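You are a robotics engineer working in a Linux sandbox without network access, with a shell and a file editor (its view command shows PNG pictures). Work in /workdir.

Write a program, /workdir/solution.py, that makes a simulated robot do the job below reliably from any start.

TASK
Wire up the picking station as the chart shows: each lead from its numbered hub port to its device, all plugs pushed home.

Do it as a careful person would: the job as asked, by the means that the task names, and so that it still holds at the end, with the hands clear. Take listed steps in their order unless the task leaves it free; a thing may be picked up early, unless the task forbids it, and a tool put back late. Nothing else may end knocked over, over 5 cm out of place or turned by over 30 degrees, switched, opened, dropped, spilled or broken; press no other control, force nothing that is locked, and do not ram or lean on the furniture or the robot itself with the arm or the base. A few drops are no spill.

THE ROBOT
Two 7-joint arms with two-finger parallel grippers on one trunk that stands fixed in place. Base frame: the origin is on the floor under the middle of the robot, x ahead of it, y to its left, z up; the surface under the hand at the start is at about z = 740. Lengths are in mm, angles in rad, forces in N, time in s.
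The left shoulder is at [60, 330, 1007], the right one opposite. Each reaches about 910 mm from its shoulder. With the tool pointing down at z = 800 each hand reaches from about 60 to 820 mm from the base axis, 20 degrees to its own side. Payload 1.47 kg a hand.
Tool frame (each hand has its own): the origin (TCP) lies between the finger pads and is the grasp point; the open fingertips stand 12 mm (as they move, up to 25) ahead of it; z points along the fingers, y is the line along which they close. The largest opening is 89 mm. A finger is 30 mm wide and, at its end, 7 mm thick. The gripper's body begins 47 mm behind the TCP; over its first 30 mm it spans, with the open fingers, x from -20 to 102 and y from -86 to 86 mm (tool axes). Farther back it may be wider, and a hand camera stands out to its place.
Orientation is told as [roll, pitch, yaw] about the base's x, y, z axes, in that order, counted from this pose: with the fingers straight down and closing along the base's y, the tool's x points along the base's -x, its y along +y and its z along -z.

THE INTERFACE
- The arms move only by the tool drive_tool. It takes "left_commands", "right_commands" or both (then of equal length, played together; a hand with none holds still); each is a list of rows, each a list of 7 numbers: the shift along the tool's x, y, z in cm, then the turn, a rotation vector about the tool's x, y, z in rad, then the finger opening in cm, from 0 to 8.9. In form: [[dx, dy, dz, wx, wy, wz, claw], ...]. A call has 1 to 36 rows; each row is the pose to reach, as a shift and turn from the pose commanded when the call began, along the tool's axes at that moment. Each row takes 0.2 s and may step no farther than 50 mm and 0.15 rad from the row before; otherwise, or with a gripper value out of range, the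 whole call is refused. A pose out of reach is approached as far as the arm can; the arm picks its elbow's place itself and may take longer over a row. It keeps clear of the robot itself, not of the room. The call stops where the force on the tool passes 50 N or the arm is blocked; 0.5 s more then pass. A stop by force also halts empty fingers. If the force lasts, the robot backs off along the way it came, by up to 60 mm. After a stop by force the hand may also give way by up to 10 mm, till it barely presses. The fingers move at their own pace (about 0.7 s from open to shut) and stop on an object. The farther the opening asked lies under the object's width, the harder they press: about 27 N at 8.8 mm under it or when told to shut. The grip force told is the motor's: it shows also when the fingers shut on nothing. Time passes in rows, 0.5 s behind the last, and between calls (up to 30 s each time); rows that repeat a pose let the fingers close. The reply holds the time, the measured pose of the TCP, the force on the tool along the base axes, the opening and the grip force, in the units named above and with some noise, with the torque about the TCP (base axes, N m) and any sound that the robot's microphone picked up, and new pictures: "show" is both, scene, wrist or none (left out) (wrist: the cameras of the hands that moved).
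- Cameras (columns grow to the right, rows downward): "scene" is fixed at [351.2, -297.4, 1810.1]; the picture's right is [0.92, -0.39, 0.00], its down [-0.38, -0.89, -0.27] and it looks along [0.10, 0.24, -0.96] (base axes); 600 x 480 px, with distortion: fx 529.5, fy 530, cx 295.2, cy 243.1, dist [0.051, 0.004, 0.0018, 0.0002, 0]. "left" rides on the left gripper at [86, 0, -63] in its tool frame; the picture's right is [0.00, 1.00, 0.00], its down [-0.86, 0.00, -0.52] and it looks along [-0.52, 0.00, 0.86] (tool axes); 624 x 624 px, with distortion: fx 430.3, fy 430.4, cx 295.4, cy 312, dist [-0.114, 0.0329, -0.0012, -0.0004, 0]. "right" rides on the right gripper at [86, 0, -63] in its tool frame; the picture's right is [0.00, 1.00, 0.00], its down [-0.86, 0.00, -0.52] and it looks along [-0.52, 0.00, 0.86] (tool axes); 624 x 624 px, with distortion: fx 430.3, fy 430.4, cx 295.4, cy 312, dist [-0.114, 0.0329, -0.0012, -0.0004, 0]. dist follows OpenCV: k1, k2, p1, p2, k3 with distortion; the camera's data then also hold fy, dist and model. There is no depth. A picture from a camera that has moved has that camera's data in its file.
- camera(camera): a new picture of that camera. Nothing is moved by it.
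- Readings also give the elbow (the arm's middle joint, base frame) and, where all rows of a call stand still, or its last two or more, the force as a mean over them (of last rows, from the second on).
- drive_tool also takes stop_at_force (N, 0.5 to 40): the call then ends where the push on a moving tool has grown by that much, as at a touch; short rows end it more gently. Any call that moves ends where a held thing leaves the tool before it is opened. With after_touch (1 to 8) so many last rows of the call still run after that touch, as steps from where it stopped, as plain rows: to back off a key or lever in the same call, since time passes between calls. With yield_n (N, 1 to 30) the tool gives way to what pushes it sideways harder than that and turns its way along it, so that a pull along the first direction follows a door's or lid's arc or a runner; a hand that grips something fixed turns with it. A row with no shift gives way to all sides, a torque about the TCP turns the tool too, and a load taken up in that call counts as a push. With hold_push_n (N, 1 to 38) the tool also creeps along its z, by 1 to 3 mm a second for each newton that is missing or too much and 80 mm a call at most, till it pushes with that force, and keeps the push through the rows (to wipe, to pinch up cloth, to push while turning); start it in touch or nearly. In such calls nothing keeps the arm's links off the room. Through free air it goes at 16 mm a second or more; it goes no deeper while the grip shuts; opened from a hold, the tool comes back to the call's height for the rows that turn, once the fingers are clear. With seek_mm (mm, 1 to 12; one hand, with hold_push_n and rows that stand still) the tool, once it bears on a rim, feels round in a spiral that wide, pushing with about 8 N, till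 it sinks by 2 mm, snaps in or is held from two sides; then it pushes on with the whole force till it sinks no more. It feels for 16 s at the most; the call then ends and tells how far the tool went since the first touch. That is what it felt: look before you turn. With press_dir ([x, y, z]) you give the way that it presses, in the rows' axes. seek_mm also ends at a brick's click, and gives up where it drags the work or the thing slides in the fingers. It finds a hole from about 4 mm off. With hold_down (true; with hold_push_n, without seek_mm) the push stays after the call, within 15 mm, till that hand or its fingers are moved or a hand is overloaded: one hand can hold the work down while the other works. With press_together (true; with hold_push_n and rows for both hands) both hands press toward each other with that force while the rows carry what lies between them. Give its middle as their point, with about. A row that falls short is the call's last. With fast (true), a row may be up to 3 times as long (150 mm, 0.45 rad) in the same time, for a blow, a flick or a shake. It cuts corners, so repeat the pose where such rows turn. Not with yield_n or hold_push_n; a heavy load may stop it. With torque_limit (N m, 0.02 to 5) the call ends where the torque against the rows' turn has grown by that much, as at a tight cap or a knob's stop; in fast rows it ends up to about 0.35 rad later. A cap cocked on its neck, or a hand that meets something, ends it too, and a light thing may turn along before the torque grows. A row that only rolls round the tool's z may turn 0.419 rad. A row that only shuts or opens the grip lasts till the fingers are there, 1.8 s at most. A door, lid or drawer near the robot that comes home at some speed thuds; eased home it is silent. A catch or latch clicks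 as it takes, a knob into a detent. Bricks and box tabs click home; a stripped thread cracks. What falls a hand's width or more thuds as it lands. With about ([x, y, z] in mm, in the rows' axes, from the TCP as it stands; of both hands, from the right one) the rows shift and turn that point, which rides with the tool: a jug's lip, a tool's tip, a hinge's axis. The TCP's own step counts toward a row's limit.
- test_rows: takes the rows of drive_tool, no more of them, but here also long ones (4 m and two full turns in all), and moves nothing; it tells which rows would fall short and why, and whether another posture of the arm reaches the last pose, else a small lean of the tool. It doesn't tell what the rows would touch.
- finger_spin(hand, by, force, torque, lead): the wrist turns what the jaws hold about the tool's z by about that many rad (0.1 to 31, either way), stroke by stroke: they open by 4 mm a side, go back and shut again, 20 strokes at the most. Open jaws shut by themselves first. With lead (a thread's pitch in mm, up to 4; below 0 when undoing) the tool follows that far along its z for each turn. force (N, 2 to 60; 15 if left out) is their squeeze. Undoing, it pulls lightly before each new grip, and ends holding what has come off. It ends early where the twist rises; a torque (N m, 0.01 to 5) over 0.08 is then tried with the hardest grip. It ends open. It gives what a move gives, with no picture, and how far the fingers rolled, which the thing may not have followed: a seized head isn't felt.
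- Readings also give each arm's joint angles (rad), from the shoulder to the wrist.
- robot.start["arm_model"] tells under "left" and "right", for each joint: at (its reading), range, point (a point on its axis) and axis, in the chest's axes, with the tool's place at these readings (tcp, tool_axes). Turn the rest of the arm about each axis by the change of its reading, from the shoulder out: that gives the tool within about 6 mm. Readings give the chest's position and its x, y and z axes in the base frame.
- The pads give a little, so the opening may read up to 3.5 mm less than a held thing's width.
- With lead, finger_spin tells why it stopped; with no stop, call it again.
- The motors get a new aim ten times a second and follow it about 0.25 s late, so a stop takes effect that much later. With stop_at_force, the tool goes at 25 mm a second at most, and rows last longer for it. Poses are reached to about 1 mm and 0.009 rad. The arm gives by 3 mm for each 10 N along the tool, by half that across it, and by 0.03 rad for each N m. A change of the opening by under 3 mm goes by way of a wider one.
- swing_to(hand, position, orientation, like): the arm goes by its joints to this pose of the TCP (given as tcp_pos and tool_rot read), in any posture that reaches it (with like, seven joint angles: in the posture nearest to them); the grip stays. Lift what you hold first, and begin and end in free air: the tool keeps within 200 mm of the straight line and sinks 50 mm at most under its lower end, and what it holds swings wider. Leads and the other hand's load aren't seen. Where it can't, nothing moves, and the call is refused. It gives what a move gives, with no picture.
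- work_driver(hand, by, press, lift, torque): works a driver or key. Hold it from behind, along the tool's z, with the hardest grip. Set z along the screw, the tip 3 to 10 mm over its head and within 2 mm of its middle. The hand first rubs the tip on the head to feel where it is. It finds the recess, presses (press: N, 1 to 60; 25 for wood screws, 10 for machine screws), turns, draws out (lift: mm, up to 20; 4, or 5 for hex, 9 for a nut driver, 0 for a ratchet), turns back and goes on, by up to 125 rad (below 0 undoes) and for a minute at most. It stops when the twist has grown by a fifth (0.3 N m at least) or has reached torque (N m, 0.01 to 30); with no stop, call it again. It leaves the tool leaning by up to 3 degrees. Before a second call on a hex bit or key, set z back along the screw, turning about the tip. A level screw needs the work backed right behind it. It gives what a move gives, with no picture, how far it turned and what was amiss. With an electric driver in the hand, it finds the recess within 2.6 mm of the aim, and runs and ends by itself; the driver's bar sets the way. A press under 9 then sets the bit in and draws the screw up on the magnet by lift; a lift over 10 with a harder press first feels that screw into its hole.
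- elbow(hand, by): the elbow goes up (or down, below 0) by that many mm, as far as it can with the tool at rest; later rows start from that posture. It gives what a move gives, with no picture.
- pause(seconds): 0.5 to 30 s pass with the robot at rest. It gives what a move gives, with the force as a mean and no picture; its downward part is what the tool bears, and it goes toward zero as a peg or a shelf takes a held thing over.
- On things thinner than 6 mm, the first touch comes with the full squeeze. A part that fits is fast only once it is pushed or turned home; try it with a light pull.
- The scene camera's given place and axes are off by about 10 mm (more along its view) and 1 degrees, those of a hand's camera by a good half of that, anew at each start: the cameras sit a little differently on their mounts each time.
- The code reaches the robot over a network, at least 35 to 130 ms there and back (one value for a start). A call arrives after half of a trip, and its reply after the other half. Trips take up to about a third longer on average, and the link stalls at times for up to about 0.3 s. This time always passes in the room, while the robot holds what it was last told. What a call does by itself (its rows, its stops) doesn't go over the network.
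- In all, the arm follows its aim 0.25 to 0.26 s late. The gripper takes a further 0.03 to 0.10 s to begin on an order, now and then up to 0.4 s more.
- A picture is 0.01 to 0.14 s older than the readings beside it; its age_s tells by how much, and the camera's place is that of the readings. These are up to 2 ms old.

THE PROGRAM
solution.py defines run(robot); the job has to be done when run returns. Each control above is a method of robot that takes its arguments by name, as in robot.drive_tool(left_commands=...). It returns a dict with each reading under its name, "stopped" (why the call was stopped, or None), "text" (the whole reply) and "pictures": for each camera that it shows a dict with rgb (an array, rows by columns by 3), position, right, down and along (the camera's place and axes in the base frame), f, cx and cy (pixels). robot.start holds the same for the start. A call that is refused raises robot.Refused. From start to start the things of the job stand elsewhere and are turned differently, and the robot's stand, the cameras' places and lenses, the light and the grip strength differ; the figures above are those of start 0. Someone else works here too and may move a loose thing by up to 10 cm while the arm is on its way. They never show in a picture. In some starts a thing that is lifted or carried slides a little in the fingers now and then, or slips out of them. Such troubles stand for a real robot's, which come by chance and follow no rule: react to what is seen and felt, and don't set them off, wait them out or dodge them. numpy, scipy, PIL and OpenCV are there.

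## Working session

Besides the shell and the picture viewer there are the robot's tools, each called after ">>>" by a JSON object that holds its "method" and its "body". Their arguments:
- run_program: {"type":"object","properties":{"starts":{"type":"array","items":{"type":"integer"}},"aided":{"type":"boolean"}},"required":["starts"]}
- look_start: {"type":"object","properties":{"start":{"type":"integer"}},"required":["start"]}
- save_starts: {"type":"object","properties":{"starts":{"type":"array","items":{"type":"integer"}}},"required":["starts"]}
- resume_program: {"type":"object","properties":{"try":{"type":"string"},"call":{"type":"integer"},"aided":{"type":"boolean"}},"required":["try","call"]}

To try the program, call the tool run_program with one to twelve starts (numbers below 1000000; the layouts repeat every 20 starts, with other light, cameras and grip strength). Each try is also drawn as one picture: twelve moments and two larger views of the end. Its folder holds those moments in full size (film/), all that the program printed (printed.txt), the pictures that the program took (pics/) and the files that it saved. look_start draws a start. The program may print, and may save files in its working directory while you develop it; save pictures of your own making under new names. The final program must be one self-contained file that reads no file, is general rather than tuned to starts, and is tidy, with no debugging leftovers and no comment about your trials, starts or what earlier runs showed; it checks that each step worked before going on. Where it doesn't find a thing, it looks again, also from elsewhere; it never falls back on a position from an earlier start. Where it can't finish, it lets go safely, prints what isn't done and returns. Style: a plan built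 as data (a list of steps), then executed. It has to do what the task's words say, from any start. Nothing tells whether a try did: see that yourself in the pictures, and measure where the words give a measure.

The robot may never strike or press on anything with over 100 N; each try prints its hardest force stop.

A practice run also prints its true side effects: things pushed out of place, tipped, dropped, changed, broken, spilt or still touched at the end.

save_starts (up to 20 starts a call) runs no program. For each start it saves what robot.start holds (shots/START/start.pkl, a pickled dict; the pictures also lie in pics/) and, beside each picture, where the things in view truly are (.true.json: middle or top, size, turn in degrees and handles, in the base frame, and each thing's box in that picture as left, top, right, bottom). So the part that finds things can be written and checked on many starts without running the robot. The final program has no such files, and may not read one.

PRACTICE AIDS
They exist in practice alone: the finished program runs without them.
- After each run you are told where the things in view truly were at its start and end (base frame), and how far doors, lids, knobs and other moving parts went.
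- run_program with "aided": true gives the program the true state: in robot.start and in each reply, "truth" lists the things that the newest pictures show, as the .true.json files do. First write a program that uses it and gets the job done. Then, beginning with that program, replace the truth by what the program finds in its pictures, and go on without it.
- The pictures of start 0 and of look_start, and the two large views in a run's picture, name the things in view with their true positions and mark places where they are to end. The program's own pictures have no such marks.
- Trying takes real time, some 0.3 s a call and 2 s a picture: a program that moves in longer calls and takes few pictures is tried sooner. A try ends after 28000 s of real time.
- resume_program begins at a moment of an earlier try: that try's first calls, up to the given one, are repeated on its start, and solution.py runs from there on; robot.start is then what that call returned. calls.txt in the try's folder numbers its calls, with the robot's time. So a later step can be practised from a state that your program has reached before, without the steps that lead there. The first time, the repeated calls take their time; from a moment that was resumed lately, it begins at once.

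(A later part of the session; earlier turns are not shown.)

```bash
cd /workdir/dev; ls; wc -l p*.py ../solution.py; cat build.py
```

```text
ba0.pkl
ba0.py
base.py
build.py
c1.py
c2.py
c3.py
c4.py
c5.py
c6.py
cam.py
ed.py
exp1.py
exp2.py
holes.py
kin.py
lay.py
lg.sh
m1.py
m2.py
mont.py
off.py
old13
old14
old15
old16
old17
old18
old19
p1_model.py
p2_see.py
p3_hand.py
p4_job.py
p5_dev.py
res.py
s.py
s_bg.py
t1.py
t2.py
tr.py
w1.py
w10.py
w11.py
w12.py
w13.py
w14.py
w15.py
w2.py
w2.txt
w3.py
w4.py
w5.py
w6.py
w7.py
w8.py
w9.py
   199 p1_model.py
   459 p2_see.py
   381 p3_hand.py
   598 p4_job.py
    37 p5_dev.py
  1678 ../solution.py
  3352 total
"""build.py final | dev [steps [run call]]"""
import sys,json,glob,os
src=''.join(open(f'/workdir/dev/{p}').read() for p in ('p1_model.py','p2_see.py','p3_hand.py','p4_job.py'))
if sys.argv[1]=='final':
    out='\n'.join(l for l in src.split('\n') if not l.endswith('# DEV'))
    while '\n\n\n\n' in out: out=out.replace('\n\n\n\n','\n\n\n')
else:
    steps=int(sys.argv[2]) if len(sys.argv)>2 else 0
    res=None
    if len(sys.argv)>3:
        d=glob.glob(f'/workdir/runs/{sys.argv[3]}*')[0]
        res=[s for s in map(json.loads,open(d+'/states.txt')) if s['call']==int(sys.argv[4])][-1]
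        print(d,res['step'])
    out=src+open('/workdir/dev/p5_dev.py').read()+f'STEPS = {steps}\nRESUME = {res!r}\n'
    out+=open(os.environ['EXP']).read() if 'EXP' in os.environ else 'experiment = None\n'
    out+=f'PLAN = {os.environ.get("PLAN")}\n'
    open('/workdir/dev/s.py','w').write(out)
open('/workdir/solution.py','w').write(out)
```

```bash
cd /workdir/dev; cat p1_model.py
```

```text
"""Wire the picking station: every lead from its hub port to its device.

The hand cameras find the row of sockets and are calibrated on it. Each plug is
then measured from several sides, gripped from above, carried to its socket and
pushed in until it snaps home. Lengths are in mm, angles in rad, forces in N.

A pose is (x, y, z, roll, pitch, yaw). A plug's x axis points along its tip. A
hand's x axis points away from its camera and its z axis up along the fingers.
"""
import itertools
from dataclasses import dataclass

import cv2
import numpy as np
from scipy import ndimage
from scipy.optimize import least_squares
from scipy.spatial.transform import Rotation

# ---------------------------------------------------------------- the job

CHART = {  # lead: (hub port, device)
    "red": ("HUB 1", "GRIPPER DRIVE"),
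    "blue": ("HUB 2", "BIN CAMERA"),
    "green": ("HUB 3", "ARM LINK"),
    "white": ("HUB 4", "FORCE SENSOR"),
    "orange": ("HUB 5", "WRIST CAMERA"),
    "yellow": ("HUB 6", "SIGNAL LAMP"),
}
SOCKETS = {  # to the left of the hub's middle, along the station's face
    "BIN CAMERA": 385, "GRIPPER DRIVE": 295, "ARM LINK": 205,
    "HUB 1": 115, "HUB 2": 69, "HUB 3": 23, "HUB 4": -23, "HUB 5": -69, "HUB 6": -115,
    "WRIST CAMERA": -205, "FORCE SENSOR": -295, "SIGNAL LAMP": -385,
}
STAGES = (  # lead and sockets, in an order in which the leads that are done cover few loose plugs
    ("yellow", CHART["yellow"]), ("white", ("FORCE SENSOR",)), ("orange", CHART["orange"]), ("white", CHART["white"]),
    ("blue", ("BIN CAMERA",)), ("red", CHART["red"]), ("blue", CHART["blue"]), ("green", CHART["green"]),
)
SOCKET_HEIGHT = 45.0
STATION_BOXES = np.array([  # low and high corner: into the face, to the left, up
    [[0, -145, 0], [100, 145, 84]],       # hub
    [[0, -424, 0], [100, 424, 73]],       # devices
    [[12, -424, 0], [100, 424, 83]],      # their fins and lenses
    [[20, -405, 0], [60, -365, 124]],     # beacon
    [[135, -330, 0], [400, 330, 450]],    # chart
], float)
BENCH_DEPTH = 300.0  # of the table in front of the station
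ELBOW_ROOM = 80.0    # that the gripper needs beside a plug
TABLE_LEVEL = 740.0  # first guess; it is measured along with the station

BODY = np.array([14.0, 8.5, 6.5])  # half sizes of a plug's body
ROUNDING = 1.3
BOOT_END = -24.0
CABLE_LENGTH, CABLE_RADIUS = 370.0, 2.0
TIPS = {  # length, width, height of the metal tip
    "red": (9.5, 5.5, 5.5), "blue": (9.0, 12.0, 4.5), "green": (13.0, 11.7, 8.0),
    "white": (14.0, 3.5, 3.5), "orange": (9.0, 12.0, 4.5), "yellow": (9.5, 5.5, 5.5),
}
FLAT_TIPPED = [colour for colour, (_, width, height) in TIPS.items() if width > height]
HUES = {  # degrees from, to, and the least saturation
    "red": (-20, 14, 0.36), "orange": (14, 38, 0.36), "yellow": (38, 75, 0.36),
    "green": (100, 175, 0.24), "blue": (205, 245, 0.33),
}
BARE, HIDDEN = 0, 1  # pixel labels; the leads' follow
LABEL = {colour: 2 + i for i, colour in enumerate(CHART)}

# ---------------------------------------------------------------- the robot

TOOL_AXES = np.diag([-1.0, 1.0, -1.0])  # the tool's axes in the hand's
SHOULDER = np.array([60.0, 330, 1007])  # the left one
WRIST_BACK, WRIST_ASIDE = 247.0, 76.0   # from the TCP to the wrist's centre
EASY_SPAN = (175.0, 620.0)              # from the shoulder to the wrist's centre
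FULL_SPAN = (120.0, 635.0)
WRIST_MIDDLE, WRIST_PLAY = 3.05, 2.6    # the left hand's yaw, counted from the arm's bearing
REST = np.array([380.0, 510, 1080, 0, 0, np.pi])  # of the left hand
REST_JOINTS = np.array([-0.51, -0.38, 0.0, 2.09, 0.0, 1.43, -0.51])
FINGER_TIP = 25.0                       # below the TCP, at the openings used for plugs
FINGER_HALF = 15.0
CAMERA = np.array([-86.0, 0.0, 63.0])   # in the hand's frame
WIDE_OPEN, PLUG_OPENING, CABLE_OPENING = 88.0, 27.0, 20.0
TRAVEL_HEIGHT = 135.0                   # of the TCP over the table
ABOVE_LEADS = 240.0                     # the same, where no lead that is plugged in reaches the fingers
HALF_TURN = np.array([0, 0, 0, 0, 0, np.pi])


class Trouble(Exception):
    """A step did not work."""


def turn(angles):
    return Rotation.from_euler("xyz", angles).as_matrix()


def wrap(angle):
    return (angle + np.pi) % (2 * np.pi) - np.pi


def bearing(vector):
    return np.arctan2(vector[1], vector[0])


def place(pose, points):
    """Points given in the frame of pose, in the frame that pose is given in."""
    return pose[:3] + np.asarray(points, float) @ turn(pose[3:]).T


def unplace(pose, points):
    return (np.asarray(points, float) - pose[:3]) @ turn(pose[3:])


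def compose(outer, inner):
    angles = Rotation.from_matrix(turn(outer[3:]) @ turn(inner[3:])).as_euler("xyz")
    return np.r_[place(outer, inner[:3]), angles]


def invert(pose):
    return np.r_[unplace(pose, np.zeros(3)), Rotation.from_matrix(turn(pose[3:]).T).as_euler("xyz")]


def mirrored(pose, sign):
    """A pose of the left hand (sign 1) as the right one (sign -1) would take it."""
    return np.asarray(pose, float) * [1, sign, 1, sign, 1, sign]


def lifted(pose, by):
    return pose + np.array([0, 0, by, 0, 0, 0])


def at_height(pose, z):
    return lifted(pose, z - pose[2])


def lattice(*axes):
    return np.stack(np.meshgrid(*axes, indexing="ij"), -1).reshape(-1, len(axes)).astype(float)


def crosses_box(start, step, low, high, first=0.0, last=1.0):
    """Whether start + t * step is inside the box for some t from first to last."""
    step = np.where(np.abs(step) < 1e-9, 1e-9, step)
    a, b = (low - start) / step, (high - start) / step
    return np.maximum(np.minimum(a, b).max(-1), first) <= np.minimum(np.maximum(a, b).min(-1), last)


def midway(colour):
    """How far to the left the middle between a lead's two sockets is."""
    return np.mean([SOCKETS[socket] for socket in CHART[colour]])


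def side_by_side(colour, other):
    """Whether one lead's sockets are both to the left of the other's."""
    return len({SOCKETS[a] > SOCKETS[b] for a in CHART[colour] for b in CHART[other]}) == 1


class Station:
    """The hub and the devices. Its origin is on the table, under the middle of the hub's face."""

    def __init__(self, x, y, z, heading):
        self.pose = np.array([x, y, z, 0, 0, heading])
        self.table = z
        self.heading = heading
        self.inward = np.array([np.cos(heading), np.sin(heading), 0])

    def local(self, points):
        return unplace(self.pose, points)

    def pose_at(self, ahead, left, up, roll=0.0, pitch=0.0, yaw=0.0):
        return np.r_[place(self.pose, [ahead, left, up]), roll, pitch, yaw + self.heading]

    def holes(self):
        return place(self.pose, [[0, left, SOCKET_HEIGHT] for left in SOCKETS.values()])

    def seat(self, socket):
        """The pose of a plug that is home in this socket."""
        return self.pose_at(-BODY[0], SOCKETS[socket], SOCKET_HEIGHT)

    def in_front(self, points):
        return -self.local(points)[..., 0]

    def corners(self, pose):
        """Whether a plug lies so near the face that the gripper has little room."""
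        return self.in_front(pose[:3]) < ELBOW_ROOM - 20

    def beside_loop(self, colour, points):
        """Below 1 at the points where this lead, once it is plugged in, would be in the fingers' way."""
        half = np.ptp([SOCKETS[socket] for socket in CHART[colour]]) / 2
        reach = 30 + 0.9 * np.sqrt((CABLE_LENGTH / 2) ** 2 - half ** 2)
        local = self.local(points)
        return np.hypot(local[..., 0] / (reach + 30), (local[..., 1] - midway(colour)) / (half + 30))

    def hides(self, points, eye):
        start, end = self.local(eye), self.local(points)
        return np.any([crosses_box(start, end - start, low, high) for low, high in STATION_BOXES], 0)

    def clearance(self, points):
        """The least distance of any of the points from the station."""
        local = self.local(points)[:, None]
        outside = np.maximum(STATION_BOXES[:, 0] - local, local - STATION_BOXES[:, 1])
        return np.linalg.norm(np.maximum(outside, 0), axis=-1).min()
```

```bash
cd /workdir/dev; cat p2_see.py
```

```text
# ---------------------------------------------------------------- pictures

class View:
    """A hand camera's picture, with the error of the camera's mount taken out."""

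    def __init__(self, picture, mount=np.zeros(6)):
        self.picture = picture
        self.rgb = picture["rgb"]
        axes = np.stack([picture["right"], picture["down"], picture["along"]], 1)
        self.eye = picture["position"] + axes @ mount[:3]
        self.axes = axes @ Rotation.from_rotvec(mount[3:]).as_matrix()
        self.focal = np.array([picture["f"], picture.get("fy", picture["f"])])
        self.centre = np.array([picture["cx"], picture["cy"]])
        self.lens = np.asarray(picture.get("dist", np.zeros(5)), float)
        self.labels = None
        self.distances = {}

    def distort(self, x, y):
        k1, k2, p1, p2, k3 = self.lens
        r2 = x * x + y * y
        radial = 1 + r2 * (k1 + r2 * (k2 + r2 * k3))
        return np.stack([x * radial + 2 * p1 * x * y + p2 * (r2 + 2 * x * x),
                         y * radial + 2 * p2 * x * y + p1 * (r2 + 2 * y * y)], -1)

    def project(self, points):
        """Pixel (column, row) and mm per pixel of each point."""
        local = (points - self.eye) @ self.axes
        depth = np.maximum(local[..., 2], 1.0)
        pixels = self.distort(local[..., 0] / depth, local[..., 1] / depth) * self.focal + self.centre
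        return pixels, depth / self.focal[0]

    def rays(self, pixels):
        seen = (np.asarray(pixels, float) - self.centre) / self.focal
        flat = seen.copy()
        for _ in range(8):
            flat += seen - self.distort(flat[..., 0], flat[..., 1])
        return np.concatenate([flat, np.ones_like(flat[..., :1])], -1) @ self.axes.T

    def on_level(self, pixels, z):
        rays = self.rays(pixels)
        return self.eye + rays * (z - self.eye[2]) / np.minimum(rays[..., 2:], -1e-3)

    def label_at(self, pixels):
        rows, columns = self.labels.shape
        column, row = np.rint(pixels[..., 0]), np.rint(pixels[..., 1])
        inside = (column >= 0) & (column < columns) & (row >= 0) & (row < rows)
        found = self.labels[np.clip(row, 0, rows - 1).astype(int), np.clip(column, 0, columns - 1).astype(int)]
        return np.where(inside, found, HIDDEN)

    def shows_other_lead(self, points, colour):
        labels = self.label_at(self.project(points)[0])
        return (labels > HIDDEN) & (labels != LABEL[colour])

    def hull(self, points):
        """A mask of the pixels that the points' convex hull covers."""
        mask = np.zeros(self.rgb.shape[:2], np.uint8)
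        pixels = np.clip(self.project(points)[0], -2000, 2000)
        cv2.fillConvexPoly(mask, cv2.convexHull(np.rint(pixels).astype(np.int32)), 1)
        return mask > 0

    def classify(self, station):
        """Label each pixel as bare table, a lead's colour, or hidden by something else."""
        rows, columns = self.rgb.shape[:2]
        rgb = cv2.GaussianBlur(self.rgb.astype(np.float32), (0, 0), 0.7)
        grid = np.stack(np.meshgrid(np.arange(1.5, columns, 4), np.arange(1.5, rows, 4)), -1)
        ground = self.on_level(grid, station.table + BODY[2])
        ahead = station.in_front(ground)
        bench = (ahead > 0) & (np.linalg.norm(ground - station.pose[:3], axis=-1) < 800)
        bench &= ~station.hides(ground, self.eye)
        small = cv2.resize(rgb, bench.shape[::-1], interpolation=cv2.INTER_AREA)
        sample = small[bench & (ahead < BENCH_DEPTH)]
        if len(sample) < 200:
            sample = small.reshape(-1, 3)
        grey = np.median(sample[sample.mean(1) > 0.55 * np.percentile(sample.mean(1), 80)], 0)

        rgb /= grey
        hue, saturation, value = cv2.split(cv2.cvtColor(rgb, cv2.COLOR_RGB2HSV))
        bench = cv2.resize(bench.astype(np.uint8), (columns, rows), interpolation=cv2.INTER_NEAREST) > 0
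        neutral = bench & (saturation < 0.22) & (value > 0.4)
        brightness = rgb.mean(-1)
        relative = brightness / table_brightness(brightness, neutral)
        self.labels = np.where(bench & (value > 0.4) & (saturation < 0.3), BARE, HIDDEN).astype(np.uint8)
        self.labels[neutral & (relative > 1.2)] = LABEL["white"]
        for colour, (first, last, least) in HUES.items():
            own = ((hue - first) % 360 < last - first) & (saturation > least) & (value > 0.33)
            if colour == "blue":  # the hub is a duller blue
                own &= bench | (saturation > 0.5)
            self.labels[own] = LABEL[colour]
        return self

    def hide(self, points, colour):
        self.labels[self.hull(points) & (self.labels == LABEL[colour])] = HIDDEN
        self.distances.pop(colour, None)

    def probe(self, points, colour):
        """How far outside this colour's patches each point appears (mm), and the label there."""
        if colour not in self.distances:
            own = (self.labels == LABEL[colour]).astype(np.uint8)
            outside = cv2.distanceTransform(1 - own, cv2.DIST_L2, 5)
            inside = cv2.distanceTransform(own, cv2.DIST_L2, 5)
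            signed = np.where(own > 0, 0.5 - inside, np.minimum(outside, 200) - 0.5)
            self.distances[colour] = cv2.GaussianBlur(signed.astype(np.float32), (0, 0), 0.8)
        pixels, scale = self.project(points)
        distance = ndimage.map_coordinates(
            self.distances[colour], [pixels[..., 1], pixels[..., 0]], order=1, mode="nearest")
        return distance * scale, self.label_at(pixels)


def table_brightness(brightness, neutral):
    """The bare table's brightness around each pixel, with the white lead left out."""
    size = (brightness.shape[1] // 4, brightness.shape[0] // 4)
    small = cv2.resize(brightness, size, interpolation=cv2.INTER_AREA)
    usable = cv2.resize(neutral.astype(np.float32), size, interpolation=cv2.INTER_AREA) > 0.99
    level = np.ones_like(small)
    for sigma in (20, 10, 7):
        weight = (usable & (small < 1.17 * level)).astype(np.float32)
        level = (cv2.GaussianBlur(small * weight, (0, 0), sigma) + 0.01 * level) / (
            cv2.GaussianBlur(weight, (0, 0), sigma) + 0.01)
    window = np.ones((23, 23), np.uint8)
    darkest = cv2.erode(np.where(usable, small, 9).astype(np.float32), window)
    level = np.maximum(level, cv2.dilate(np.where(darkest < 9, darkest, 0).astype(np.float32), window))
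    return cv2.resize(level, brightness.shape[::-1], interpolation=cv2.INTER_LINEAR)


# ---------------------------------------------------------------- finding the station

def dark_holes(rgb):
    """The middle pixels of the dark spots that a light plate surrounds."""
    grey = cv2.GaussianBlur(rgb.astype(np.float32).mean(2), (0, 0), 0.6)
    rows, columns = grey.shape
    found = []
    for threshold in (22, 30, 40, 52, 66, 82, 100, 120, 145):
        count, blobs, stats, centres = cv2.connectedComponentsWithStats((grey < threshold).astype(np.uint8))
        for i in range(1, count):
            x, y, w, h, area = stats[i]
            compact = area >= max(3, 0.5 * w * h) and max(w, h) <= min(70, 3.8 * min(w, h))
            if not compact or min(x, y, columns - x - w, rows - y - h) < 8:
                continue
            if any(np.hypot(*(centres[i] - other)) < max(w, h) / 2 + 1 for other in found):
                continue
            window = np.s_[y - 8:y + h + 8, x - 8:x + w + 8]
            patch, blob = grey[window], blobs[window] == i
            away = cv2.distanceTransform((~blob).astype(np.uint8), cv2.DIST_L2, 3)
            rim = min(6.0, max(2.5, 0.25 * min(w, h) + 1.5))
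            ring = patch[(away > rim) & (away <= rim + 1.5)]
            dark, light = np.percentile(patch[blob], 20), np.median(ring)
            if np.percentile(ring, 5) < 0.8 * light or light < max(1.8 * dark, dark + 25):
                continue
            weight = np.clip(2 * (light - patch) / (light - dark) - 0.5, 0, 1) * (away <= rim)
            found.append(np.array(ndimage.center_of_mass(weight))[::-1] + [x - 8, y - 8])
    return np.reshape(found, (-1, 2))


def recognise_station(view):
    """Match the row of sockets in a picture from afar: (sockets matched, station)."""
    points = view.on_level(dark_holes(view.rgb), TABLE_LEVEL + SOCKET_HEIGHT)[:, :2]
    points = points[np.linalg.norm(points - view.eye[:2], axis=1) < 900]
    lefts = np.array(list(SOCKETS.values()), float)
    best, station = 0.0, None
        length = np.linalg.norm(a - b)
        if length < 130 or a[1] - b[1] < 0.8 * length:
            continue
        for i, j in zip(*np.nonzero(np.abs((lefts[:, None] - lefts) / length - 1) < 0.06)):
            leftward = (a - b) / (lefts[i] - lefts[j])
            middle = a - lefts[i] * leftward
            gaps = np.linalg.norm((middle + lefts[:, None] * leftward)[:, None] - points, axis=-1).min(1)
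            score = np.maximum(1 - (gaps / 7) ** 2, 0).sum()
            if score > best:
                best = score
                station = Station(*middle, TABLE_LEVEL, np.arctan2(-leftward[0], leftward[1]))
    return best, station


def match_holes(view, pixels, station, within):
    """Pairs of a socket's index and the pixel of its hole."""
    rays = view.rays(pixels)
    ahead = (station.pose[:3] - view.eye) @ station.inward / np.maximum(rays @ station.inward, 1e-3)
    points = view.eye + rays * ahead[:, None]
    pairs = []
    for index, hole in enumerate(station.holes()):
        gaps = np.linalg.norm(points - hole, axis=1)
        if len(gaps) and gaps.min() < within:
            pairs.append((index, pixels[gaps.argmin()]))
    return pairs


def adjust(station, mounts, sightings, leeway, wobble=0.0):
    """Fit the station's place on the table and both cameras' mounts to the holes seen.

    A sighting is (side, picture, pairs); leeway is that of the table's level, and
    wobble that of each picture's pose, as a share of a mount's.
    Returns the station, the mounts and the usual error in pixels.
    """
    sides = list(mounts)
    slack = np.array([6, 6, 6, 0.012, 0.012, 0.012])
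    noise = 0.1 if wobble else 0.5  # pixels

    def unpack(x):
        shifts = x[4:].reshape(-1, 6) * slack
        return Station(*x[:4]), dict(zip(sides, shifts)), shifts[len(sides):] * wobble

    def errors(x):
        fitted, fitted_mounts, wobbles = unpack(x)
        holes = fitted.holes()
        return np.concatenate([
            (View(picture, fitted_mounts[side] + shift).project(holes[[i for i, _ in pairs]])[0]
             - [pixel for _, pixel in pairs]).ravel()
            for (side, picture, pairs), shift in itertools.zip_longest(sightings, wobbles, fillvalue=0)])

    def residuals(x):
        return np.r_[errors(x) / noise, x[4:], (x[2] - station.table) / leeway]

    x = np.concatenate([station.pose[[0, 1, 2, 5]], *(mounts[side] / slack for side in sides),
                        np.zeros(6 * len(sightings) if wobble else 0)])
    for loss in ("soft_l1", "cauchy"):
        x = least_squares(residuals, x, loss=loss, f_scale=2, x_scale="jac", max_nfev=30).x
    return (*unpack(x)[:2], np.median(np.abs(errors(x))))


# ---------------------------------------------------------------- finding plugs

def body_edges():
    """Points along the body's twelve edges, with the normals of the two faces at each."""
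    points, first, second = [], [], []
    unit = np.eye(3)
    for along, count in enumerate((7, 5, 3)):
        b, c = [axis for axis in range(3) if axis != along]
        for sign_b, sign_c, t in itertools.product((-1, 1), (-1, 1), np.linspace(-0.85, 0.85, count)):
            points.append((t * unit[along] + sign_b * unit[b] + sign_c * unit[c]) * (BODY - ROUNDING))
            first.append(sign_b * unit[b])
            second.append(sign_c * unit[c])
    return np.array(points), np.array(first), np.array(second)


EDGE_POINTS, EDGE_FIRST, EDGE_SECOND = body_edges()
BOOT_AXIS = lattice([-16.0, -18.0, -20.0, -22.0, -23.5, -27.0], [0], [0])
BOOT_RADII = np.array([3.3, 3.05, 2.8, 2.55, 2.35, 2.0])
CORE_POINTS = np.r_[lattice([-11, -4, 4, 11], [-4.5, 0, 4.5], [5.5]), BOOT_AXIS]
BODY_CORNERS = lattice((-1, 1), (-1, 1), (-1, 1)) * BODY


def outline(poses, view, colour):
    """For plugs at these poses: points on the outline in the plug's frame, and which of them show."""
    rotations = turn(poses[:, 3:])
    eyes = np.einsum("ni,nij->nj", view.eye - poses[:, :3], rotations)[:, None]
    sight = eyes - EDGE_POINTS
    a, b = (sight * EDGE_FIRST).sum(-1), (sight * EDGE_SECOND).sum(-1)
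    if colour == "white":  # only the faces that look upward are brighter than the table
        a, b = (np.where(rotations[:, 2] @ normals.T > 0.5, facing, np.minimum(facing, -0.7 * np.abs(other)))
                for normals, facing, other in ((EDGE_FIRST, a, b), (EDGE_SECOND, b, a)))
    outward = np.abs(b)[..., None] * EDGE_FIRST + np.abs(a)[..., None] * EDGE_SECOND
    outward /= np.hypot(a, b)[..., None] + 1e-9
    body = EDGE_POINTS + ROUNDING * outward
    length, width, height = TIPS[colour]
    tip = np.array([BODY[0] + length + 0.5, width / 2 + 0.7, height / 2 + 0.7])
    body_shows = ((a * b < 0)
                  & ~crosses_box(body, sight, np.array([-50, -4.2, -4.2]), np.array([-BODY[0], 4.2, 4.2]), -1, 1)
                  & ~crosses_box(body, sight, np.array([BODY[0], -tip[1], -tip[2]]), tip))
    across = np.cross([1, 0, 0], eyes)
    across /= np.linalg.norm(across, axis=-1, keepdims=True)
    boot = np.concatenate([BOOT_AXIS + sign * BOOT_RADII[:, None] * across for sign in (-1, 1)], 1)
    boot_shows = ~crosses_box(boot, eyes - boot, -BODY - 0.7, BODY + 0.7, -1, 1)
    return np.concatenate([body, boot], 1), np.concatenate([body_shows, boot_shows], 1)


def place_all(poses, points):
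    return poses[:, None, :3] + points @ turn(poses[:, 3:]).transpose(0, 2, 1)


def misfit(poses, views, colour, limit=2.0):
    """From 0, where a plug at the pose explains the pictures, to 1."""
    poses = np.atleast_2d(poses)
    total = np.zeros(len(poses))
    for view in views:
        points, shows = outline(poses, view, colour)
        distance, label = view.probe(place_all(poses, points), colour)
        covered = (label != BARE) & (label != LABEL[colour])
        edge = np.minimum(np.abs(distance) / limit, np.where(covered, 0.55, np.where(distance < 0, 0.8, 1)))
        label = view.probe(place_all(poses, CORE_POINTS), colour)[1]
        core = np.where(label == LABEL[colour], 0, np.where(label == BARE, 1, 0.55))
        total += 0.7 * (edge * shows).sum(1) / np.maximum(shows.sum(1), 1) + 0.3 * core.mean(1)
    return total / len(views)


def refine(pose, views, colour, spread, frame=np.zeros(6)):
    """Pull the plug's outline onto the colour's edges. pose is in frame; spread is each number's leeway."""
    spread = np.asarray(spread, float)
    steps = np.r_[np.zeros((1, 6)), np.diag([0.2, 0.2, 0.2, 0.02, 0.015, 0.015])]
    start = np.array(pose, float)
    change = np.zeros(6)  # in units of spread
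    for scale in (3.0, 3.0, 2.0, 2.0, 1.5, 1.2, 1.0, 0.8, 0.8, 0.8):
        tried = start + change * spread + steps
        rotations = turn(frame[3:]) @ turn(tried[:, 3:])
        tried = np.c_[place(frame, tried[:, :3]), Rotation.from_matrix(rotations).as_euler("xyz")]
        normal, gradient = np.eye(6), change.copy()
        for view in views:
            points, shows = outline(tried[:1], view, colour)
            distance, label = view.probe(place_all(tried, points[shows]), colour)
            usable = (label[0] == BARE) | (label[0] == LABEL[colour]) | (distance[0] < 0.5 * scale)
            weight = usable / (1 + (distance[0] / scale) ** 2) ** 2 / 0.6 ** 2
            slope = (distance[1:] - distance[0]) * (spread / np.diag(steps[1:]))[:, None]
            normal += (slope * weight) @ slope.T
            gradient += (slope * weight) @ distance[0]
        change -= np.linalg.solve(normal, gradient)
    return start + change * spread


FLAT = (20, 20, 0, 0, 0, 1.0)  # leeway of a plug that lies flat on the table
LOOSE = (20, 20, 6, 0.25, 0.15, 1.0)
DOUBTFUL = 0.33  # misfit


@dataclass
class Plug:
    colour: str
    pose: np.ndarray
    misfit: float

    def gap(self, point):
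        return np.linalg.norm(self.pose[:2] - point[:2])

    def to_the_left(self, point):
        return unplace(self.pose * [1, 1, 1, 0, 0, 1], point[:3])[1]


def distinct(fits, worst):
    """The best two fits that are not of the same plug."""
    plugs = []
    for plug in sorted(fits, key=lambda fit: fit.misfit):
        if plug.misfit < worst and all(plug.gap(other.pose) > 13.5 for other in plugs):
            plugs.append(plug)
    return plugs[:2]


def find_plugs(view, colour, station, near=None, within=np.inf):
    """Up to two plugs of this colour that lie on the table, the best match first."""
    level = station.table + BODY[2]
    own = view.labels == LABEL[colour]
    solid = own | ((view.labels > HIDDEN) & (view.labels != LABEL["white"]))
    thickness = cv2.distanceTransform(solid.astype(np.uint8), cv2.DIST_L2, 5)
    rows, columns = np.nonzero(own & (thickness > 2.5))
    centres = view.on_level(np.c_[columns, rows], level)
    local = station.local(centres)
    thickness = thickness[rows, columns] * view.project(centres)[1]
    keep = ((thickness > 4.6) & (thickness < 22) & (local[:, 0] < -6) & (local[:, 0] > -BENCH_DEPTH - 60)
            & (np.abs(local[:, 1]) < 650))
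    if near is not None:
        keep &= np.linalg.norm(centres[:, :2] - near[:2], axis=1) < within
    spots = np.unique(np.rint(centres[keep, :2] / 3), axis=0) * 3
    if not len(spots):
        return []
    spots = spots[::len(spots) // 400 + 1]
    headings = np.arange(24) * np.pi / 12
    poses = np.zeros((len(spots) * len(headings), 6))
    poses[:, :2], poses[:, 2], poses[:, 5] = np.repeat(spots, len(headings), 0), level, np.tile(headings, len(spots))
    rough = misfit(poses, [view], colour, limit=4.0)

    fits = []
    while len(fits) < 8 and rough.min() < 0.6:
        start = poses[rough.argmin()]
        pose = refine(start, [view], colour, FLAT)
        fits.append(Plug(colour, pose, misfit(pose, [view], colour)[0]))
        alike = (np.linalg.norm(poses[:, :2] - start[:2], axis=1) < 9) & (np.abs(wrap(poses[:, 5] - start[5])) < 1)
        rough[alike] = 1
    return distinct(fits, 0.5)


def twins_beside(plug, view, station):
    """The lead's other plug, if it lies so near that the stiff cable takes it along with this one."""
    return [twin for twin in find_plugs(view, plug.colour, station)
            if 13.5 < twin.gap(plug.pose) < 120 and twin.misfit < DOUBTFUL]


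def measure_plug(plug, views, station):
    """Fit a plug to several pictures: flat on the table, unless a tilted pose is clearly better."""
    flat = np.r_[plug.pose[:2], station.table + BODY[2], 0, 0, plug.pose[5]]
    flat = refine(flat, views, plug.colour, FLAT)
    best = Plug(plug.colour, flat, misfit(flat, views, plug.colour)[0])
    bar = best.misfit - 0.04
    if best.misfit < 0.13:
        return best
    for up, roll in ((0, 0), (2, -0.6), (2, 0.6), (2, np.pi / 2), (9, 0), (20, 0)):
        pose = refine(flat + [0, 0, up, roll, 0, 0], views, plug.colour, LOOSE)
        sunk = station.table - (place(pose, BODY_CORNERS)[:, 2].min() + 0.5)
        pose = lifted(pose, max(sunk, 0))
        pose[3] = wrap(2 * pose[3]) / 2
        score = misfit(pose, views, plug.colour)[0]
        if score < bar:
            best, bar = Plug(plug.colour, pose, score), score
    return best


def measure_plugs(views, colour, station, near):
    """The plugs of this colour near a place, as all the close views show them."""
    guesses = sorted((guess for view in views for guess in find_plugs(view, colour, station, near, 70)),
                     key=lambda guess: guess.misfit)
    fits = []
    for guess in guesses:
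        if not any(guess.gap(fit.pose) < 4 and abs(wrap(guess.pose[5] - fit.pose[5])) < 0.3 for fit in fits):
            fits.append(measure_plug(guess, views, station))
    return distinct(fits, 0.42)


def sticks_out(view, colour, seat):
    """How far a plug stands out from its seat, going by its rear edge; None if it does not show there."""
    outs = np.arange(-3, 12, 0.25)
    rear = lattice(-BODY[0] - outs, np.arange(-12, 13), [BODY[2] - 0.4])

    def width(ahead):
        labels = view.label_at(view.project(place(seat, rear + [ahead, 0, 0]))[0])
        return (labels == LABEL[colour]).reshape(len(outs), -1).sum(1)

    drop = np.mean([width(step) - width(-step) for step in (0.25, 0.75, 1.5, 3)], 0)
    return outs[drop.argmax()] if drop.max() > 5 else None


# ---------------------------------------------------------------- following cables

STRIDE = 4.0
BENDS = np.array([-0.5, -0.28, -0.12, 0, 0.12, 0.28, 0.5])  # from one stride to the next


def follow_cable(view, plug, other_end, station):
    """A point for each mm from the plug's front to that of the other end, as if all lay on the table; or None."""
    axis = lattice(np.arange(BODY[0], BOOT_END - 3, -1), [0], [0])
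    first, last = (view.on_level(view.project(place(pose, axis))[0], station.table + CABLE_RADIUS)
                   for pose in (plug.pose, other_end))
    paths, headings, costs = first[None, -1:], plug.pose[5:] + np.pi, np.zeros(1)
    least, best = 45.0, None
    for length in np.arange(STRIDE, 1.3 * CABLE_LENGTH, STRIDE):
        parents = np.repeat(np.arange(len(costs)), len(BENDS))
        headings = (headings[:, None] + BENDS).ravel()
        points = paths[parents, -1] + STRIDE * np.c_[np.cos(headings), np.sin(headings), 0 * headings]
        distance, label = view.probe(points, plug.colour)
        astray = np.minimum(np.interp(distance, [-2, -0.1, 1, 4], [0, 0.15, 1.5, 4]), np.where(label == BARE, 4, 1.5))
        costs = (costs[:, None] + 3 * BENDS ** 2).ravel() + astray
        order = costs.argsort()
        cells = np.rint(np.c_[points[:, :2] / 2, wrap(headings) / 0.3])[order] @ [1e6, 100, 1]
        kept = order[np.sort(np.unique(cells, return_index=True)[1])[:2000]]
        paths = np.concatenate([paths[parents[kept]], points[kept, None]], 1)
        headings, costs = headings[kept], costs[kept]
        there = np.linalg.norm(paths[:, -1] - last[-1], axis=1) < 5
        totals = np.where(there, costs + abs(length - CABLE_LENGTH) / 4, np.inf)
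        if totals.min() < least:
            least, best = totals.min(), np.r_[paths[totals.argmin()], last[-1:]]
    follow_cable.cost = least  # DEV
    if best is None:
        return None
    return np.concatenate([first[:-1], *np.linspace(best[:-1], best[1:], 4, endpoint=False, axis=1), last[::-1]])


def passes_under(view, cable, colour, station):
    """How many mm along the cable it goes under the finished lead of this colour, each time that it does."""
    covered = (view.label_at(view.project(cable)[0]) == LABEL[colour]) & (station.beside_loop(colour, cable) < 1.3)
    runs = ndimage.find_objects(ndimage.label(ndimage.binary_closing(covered, np.ones(4)))[0])
    return [(run.start + run.stop) // 2 for run, in runs if run.stop - run.start > 1]
```

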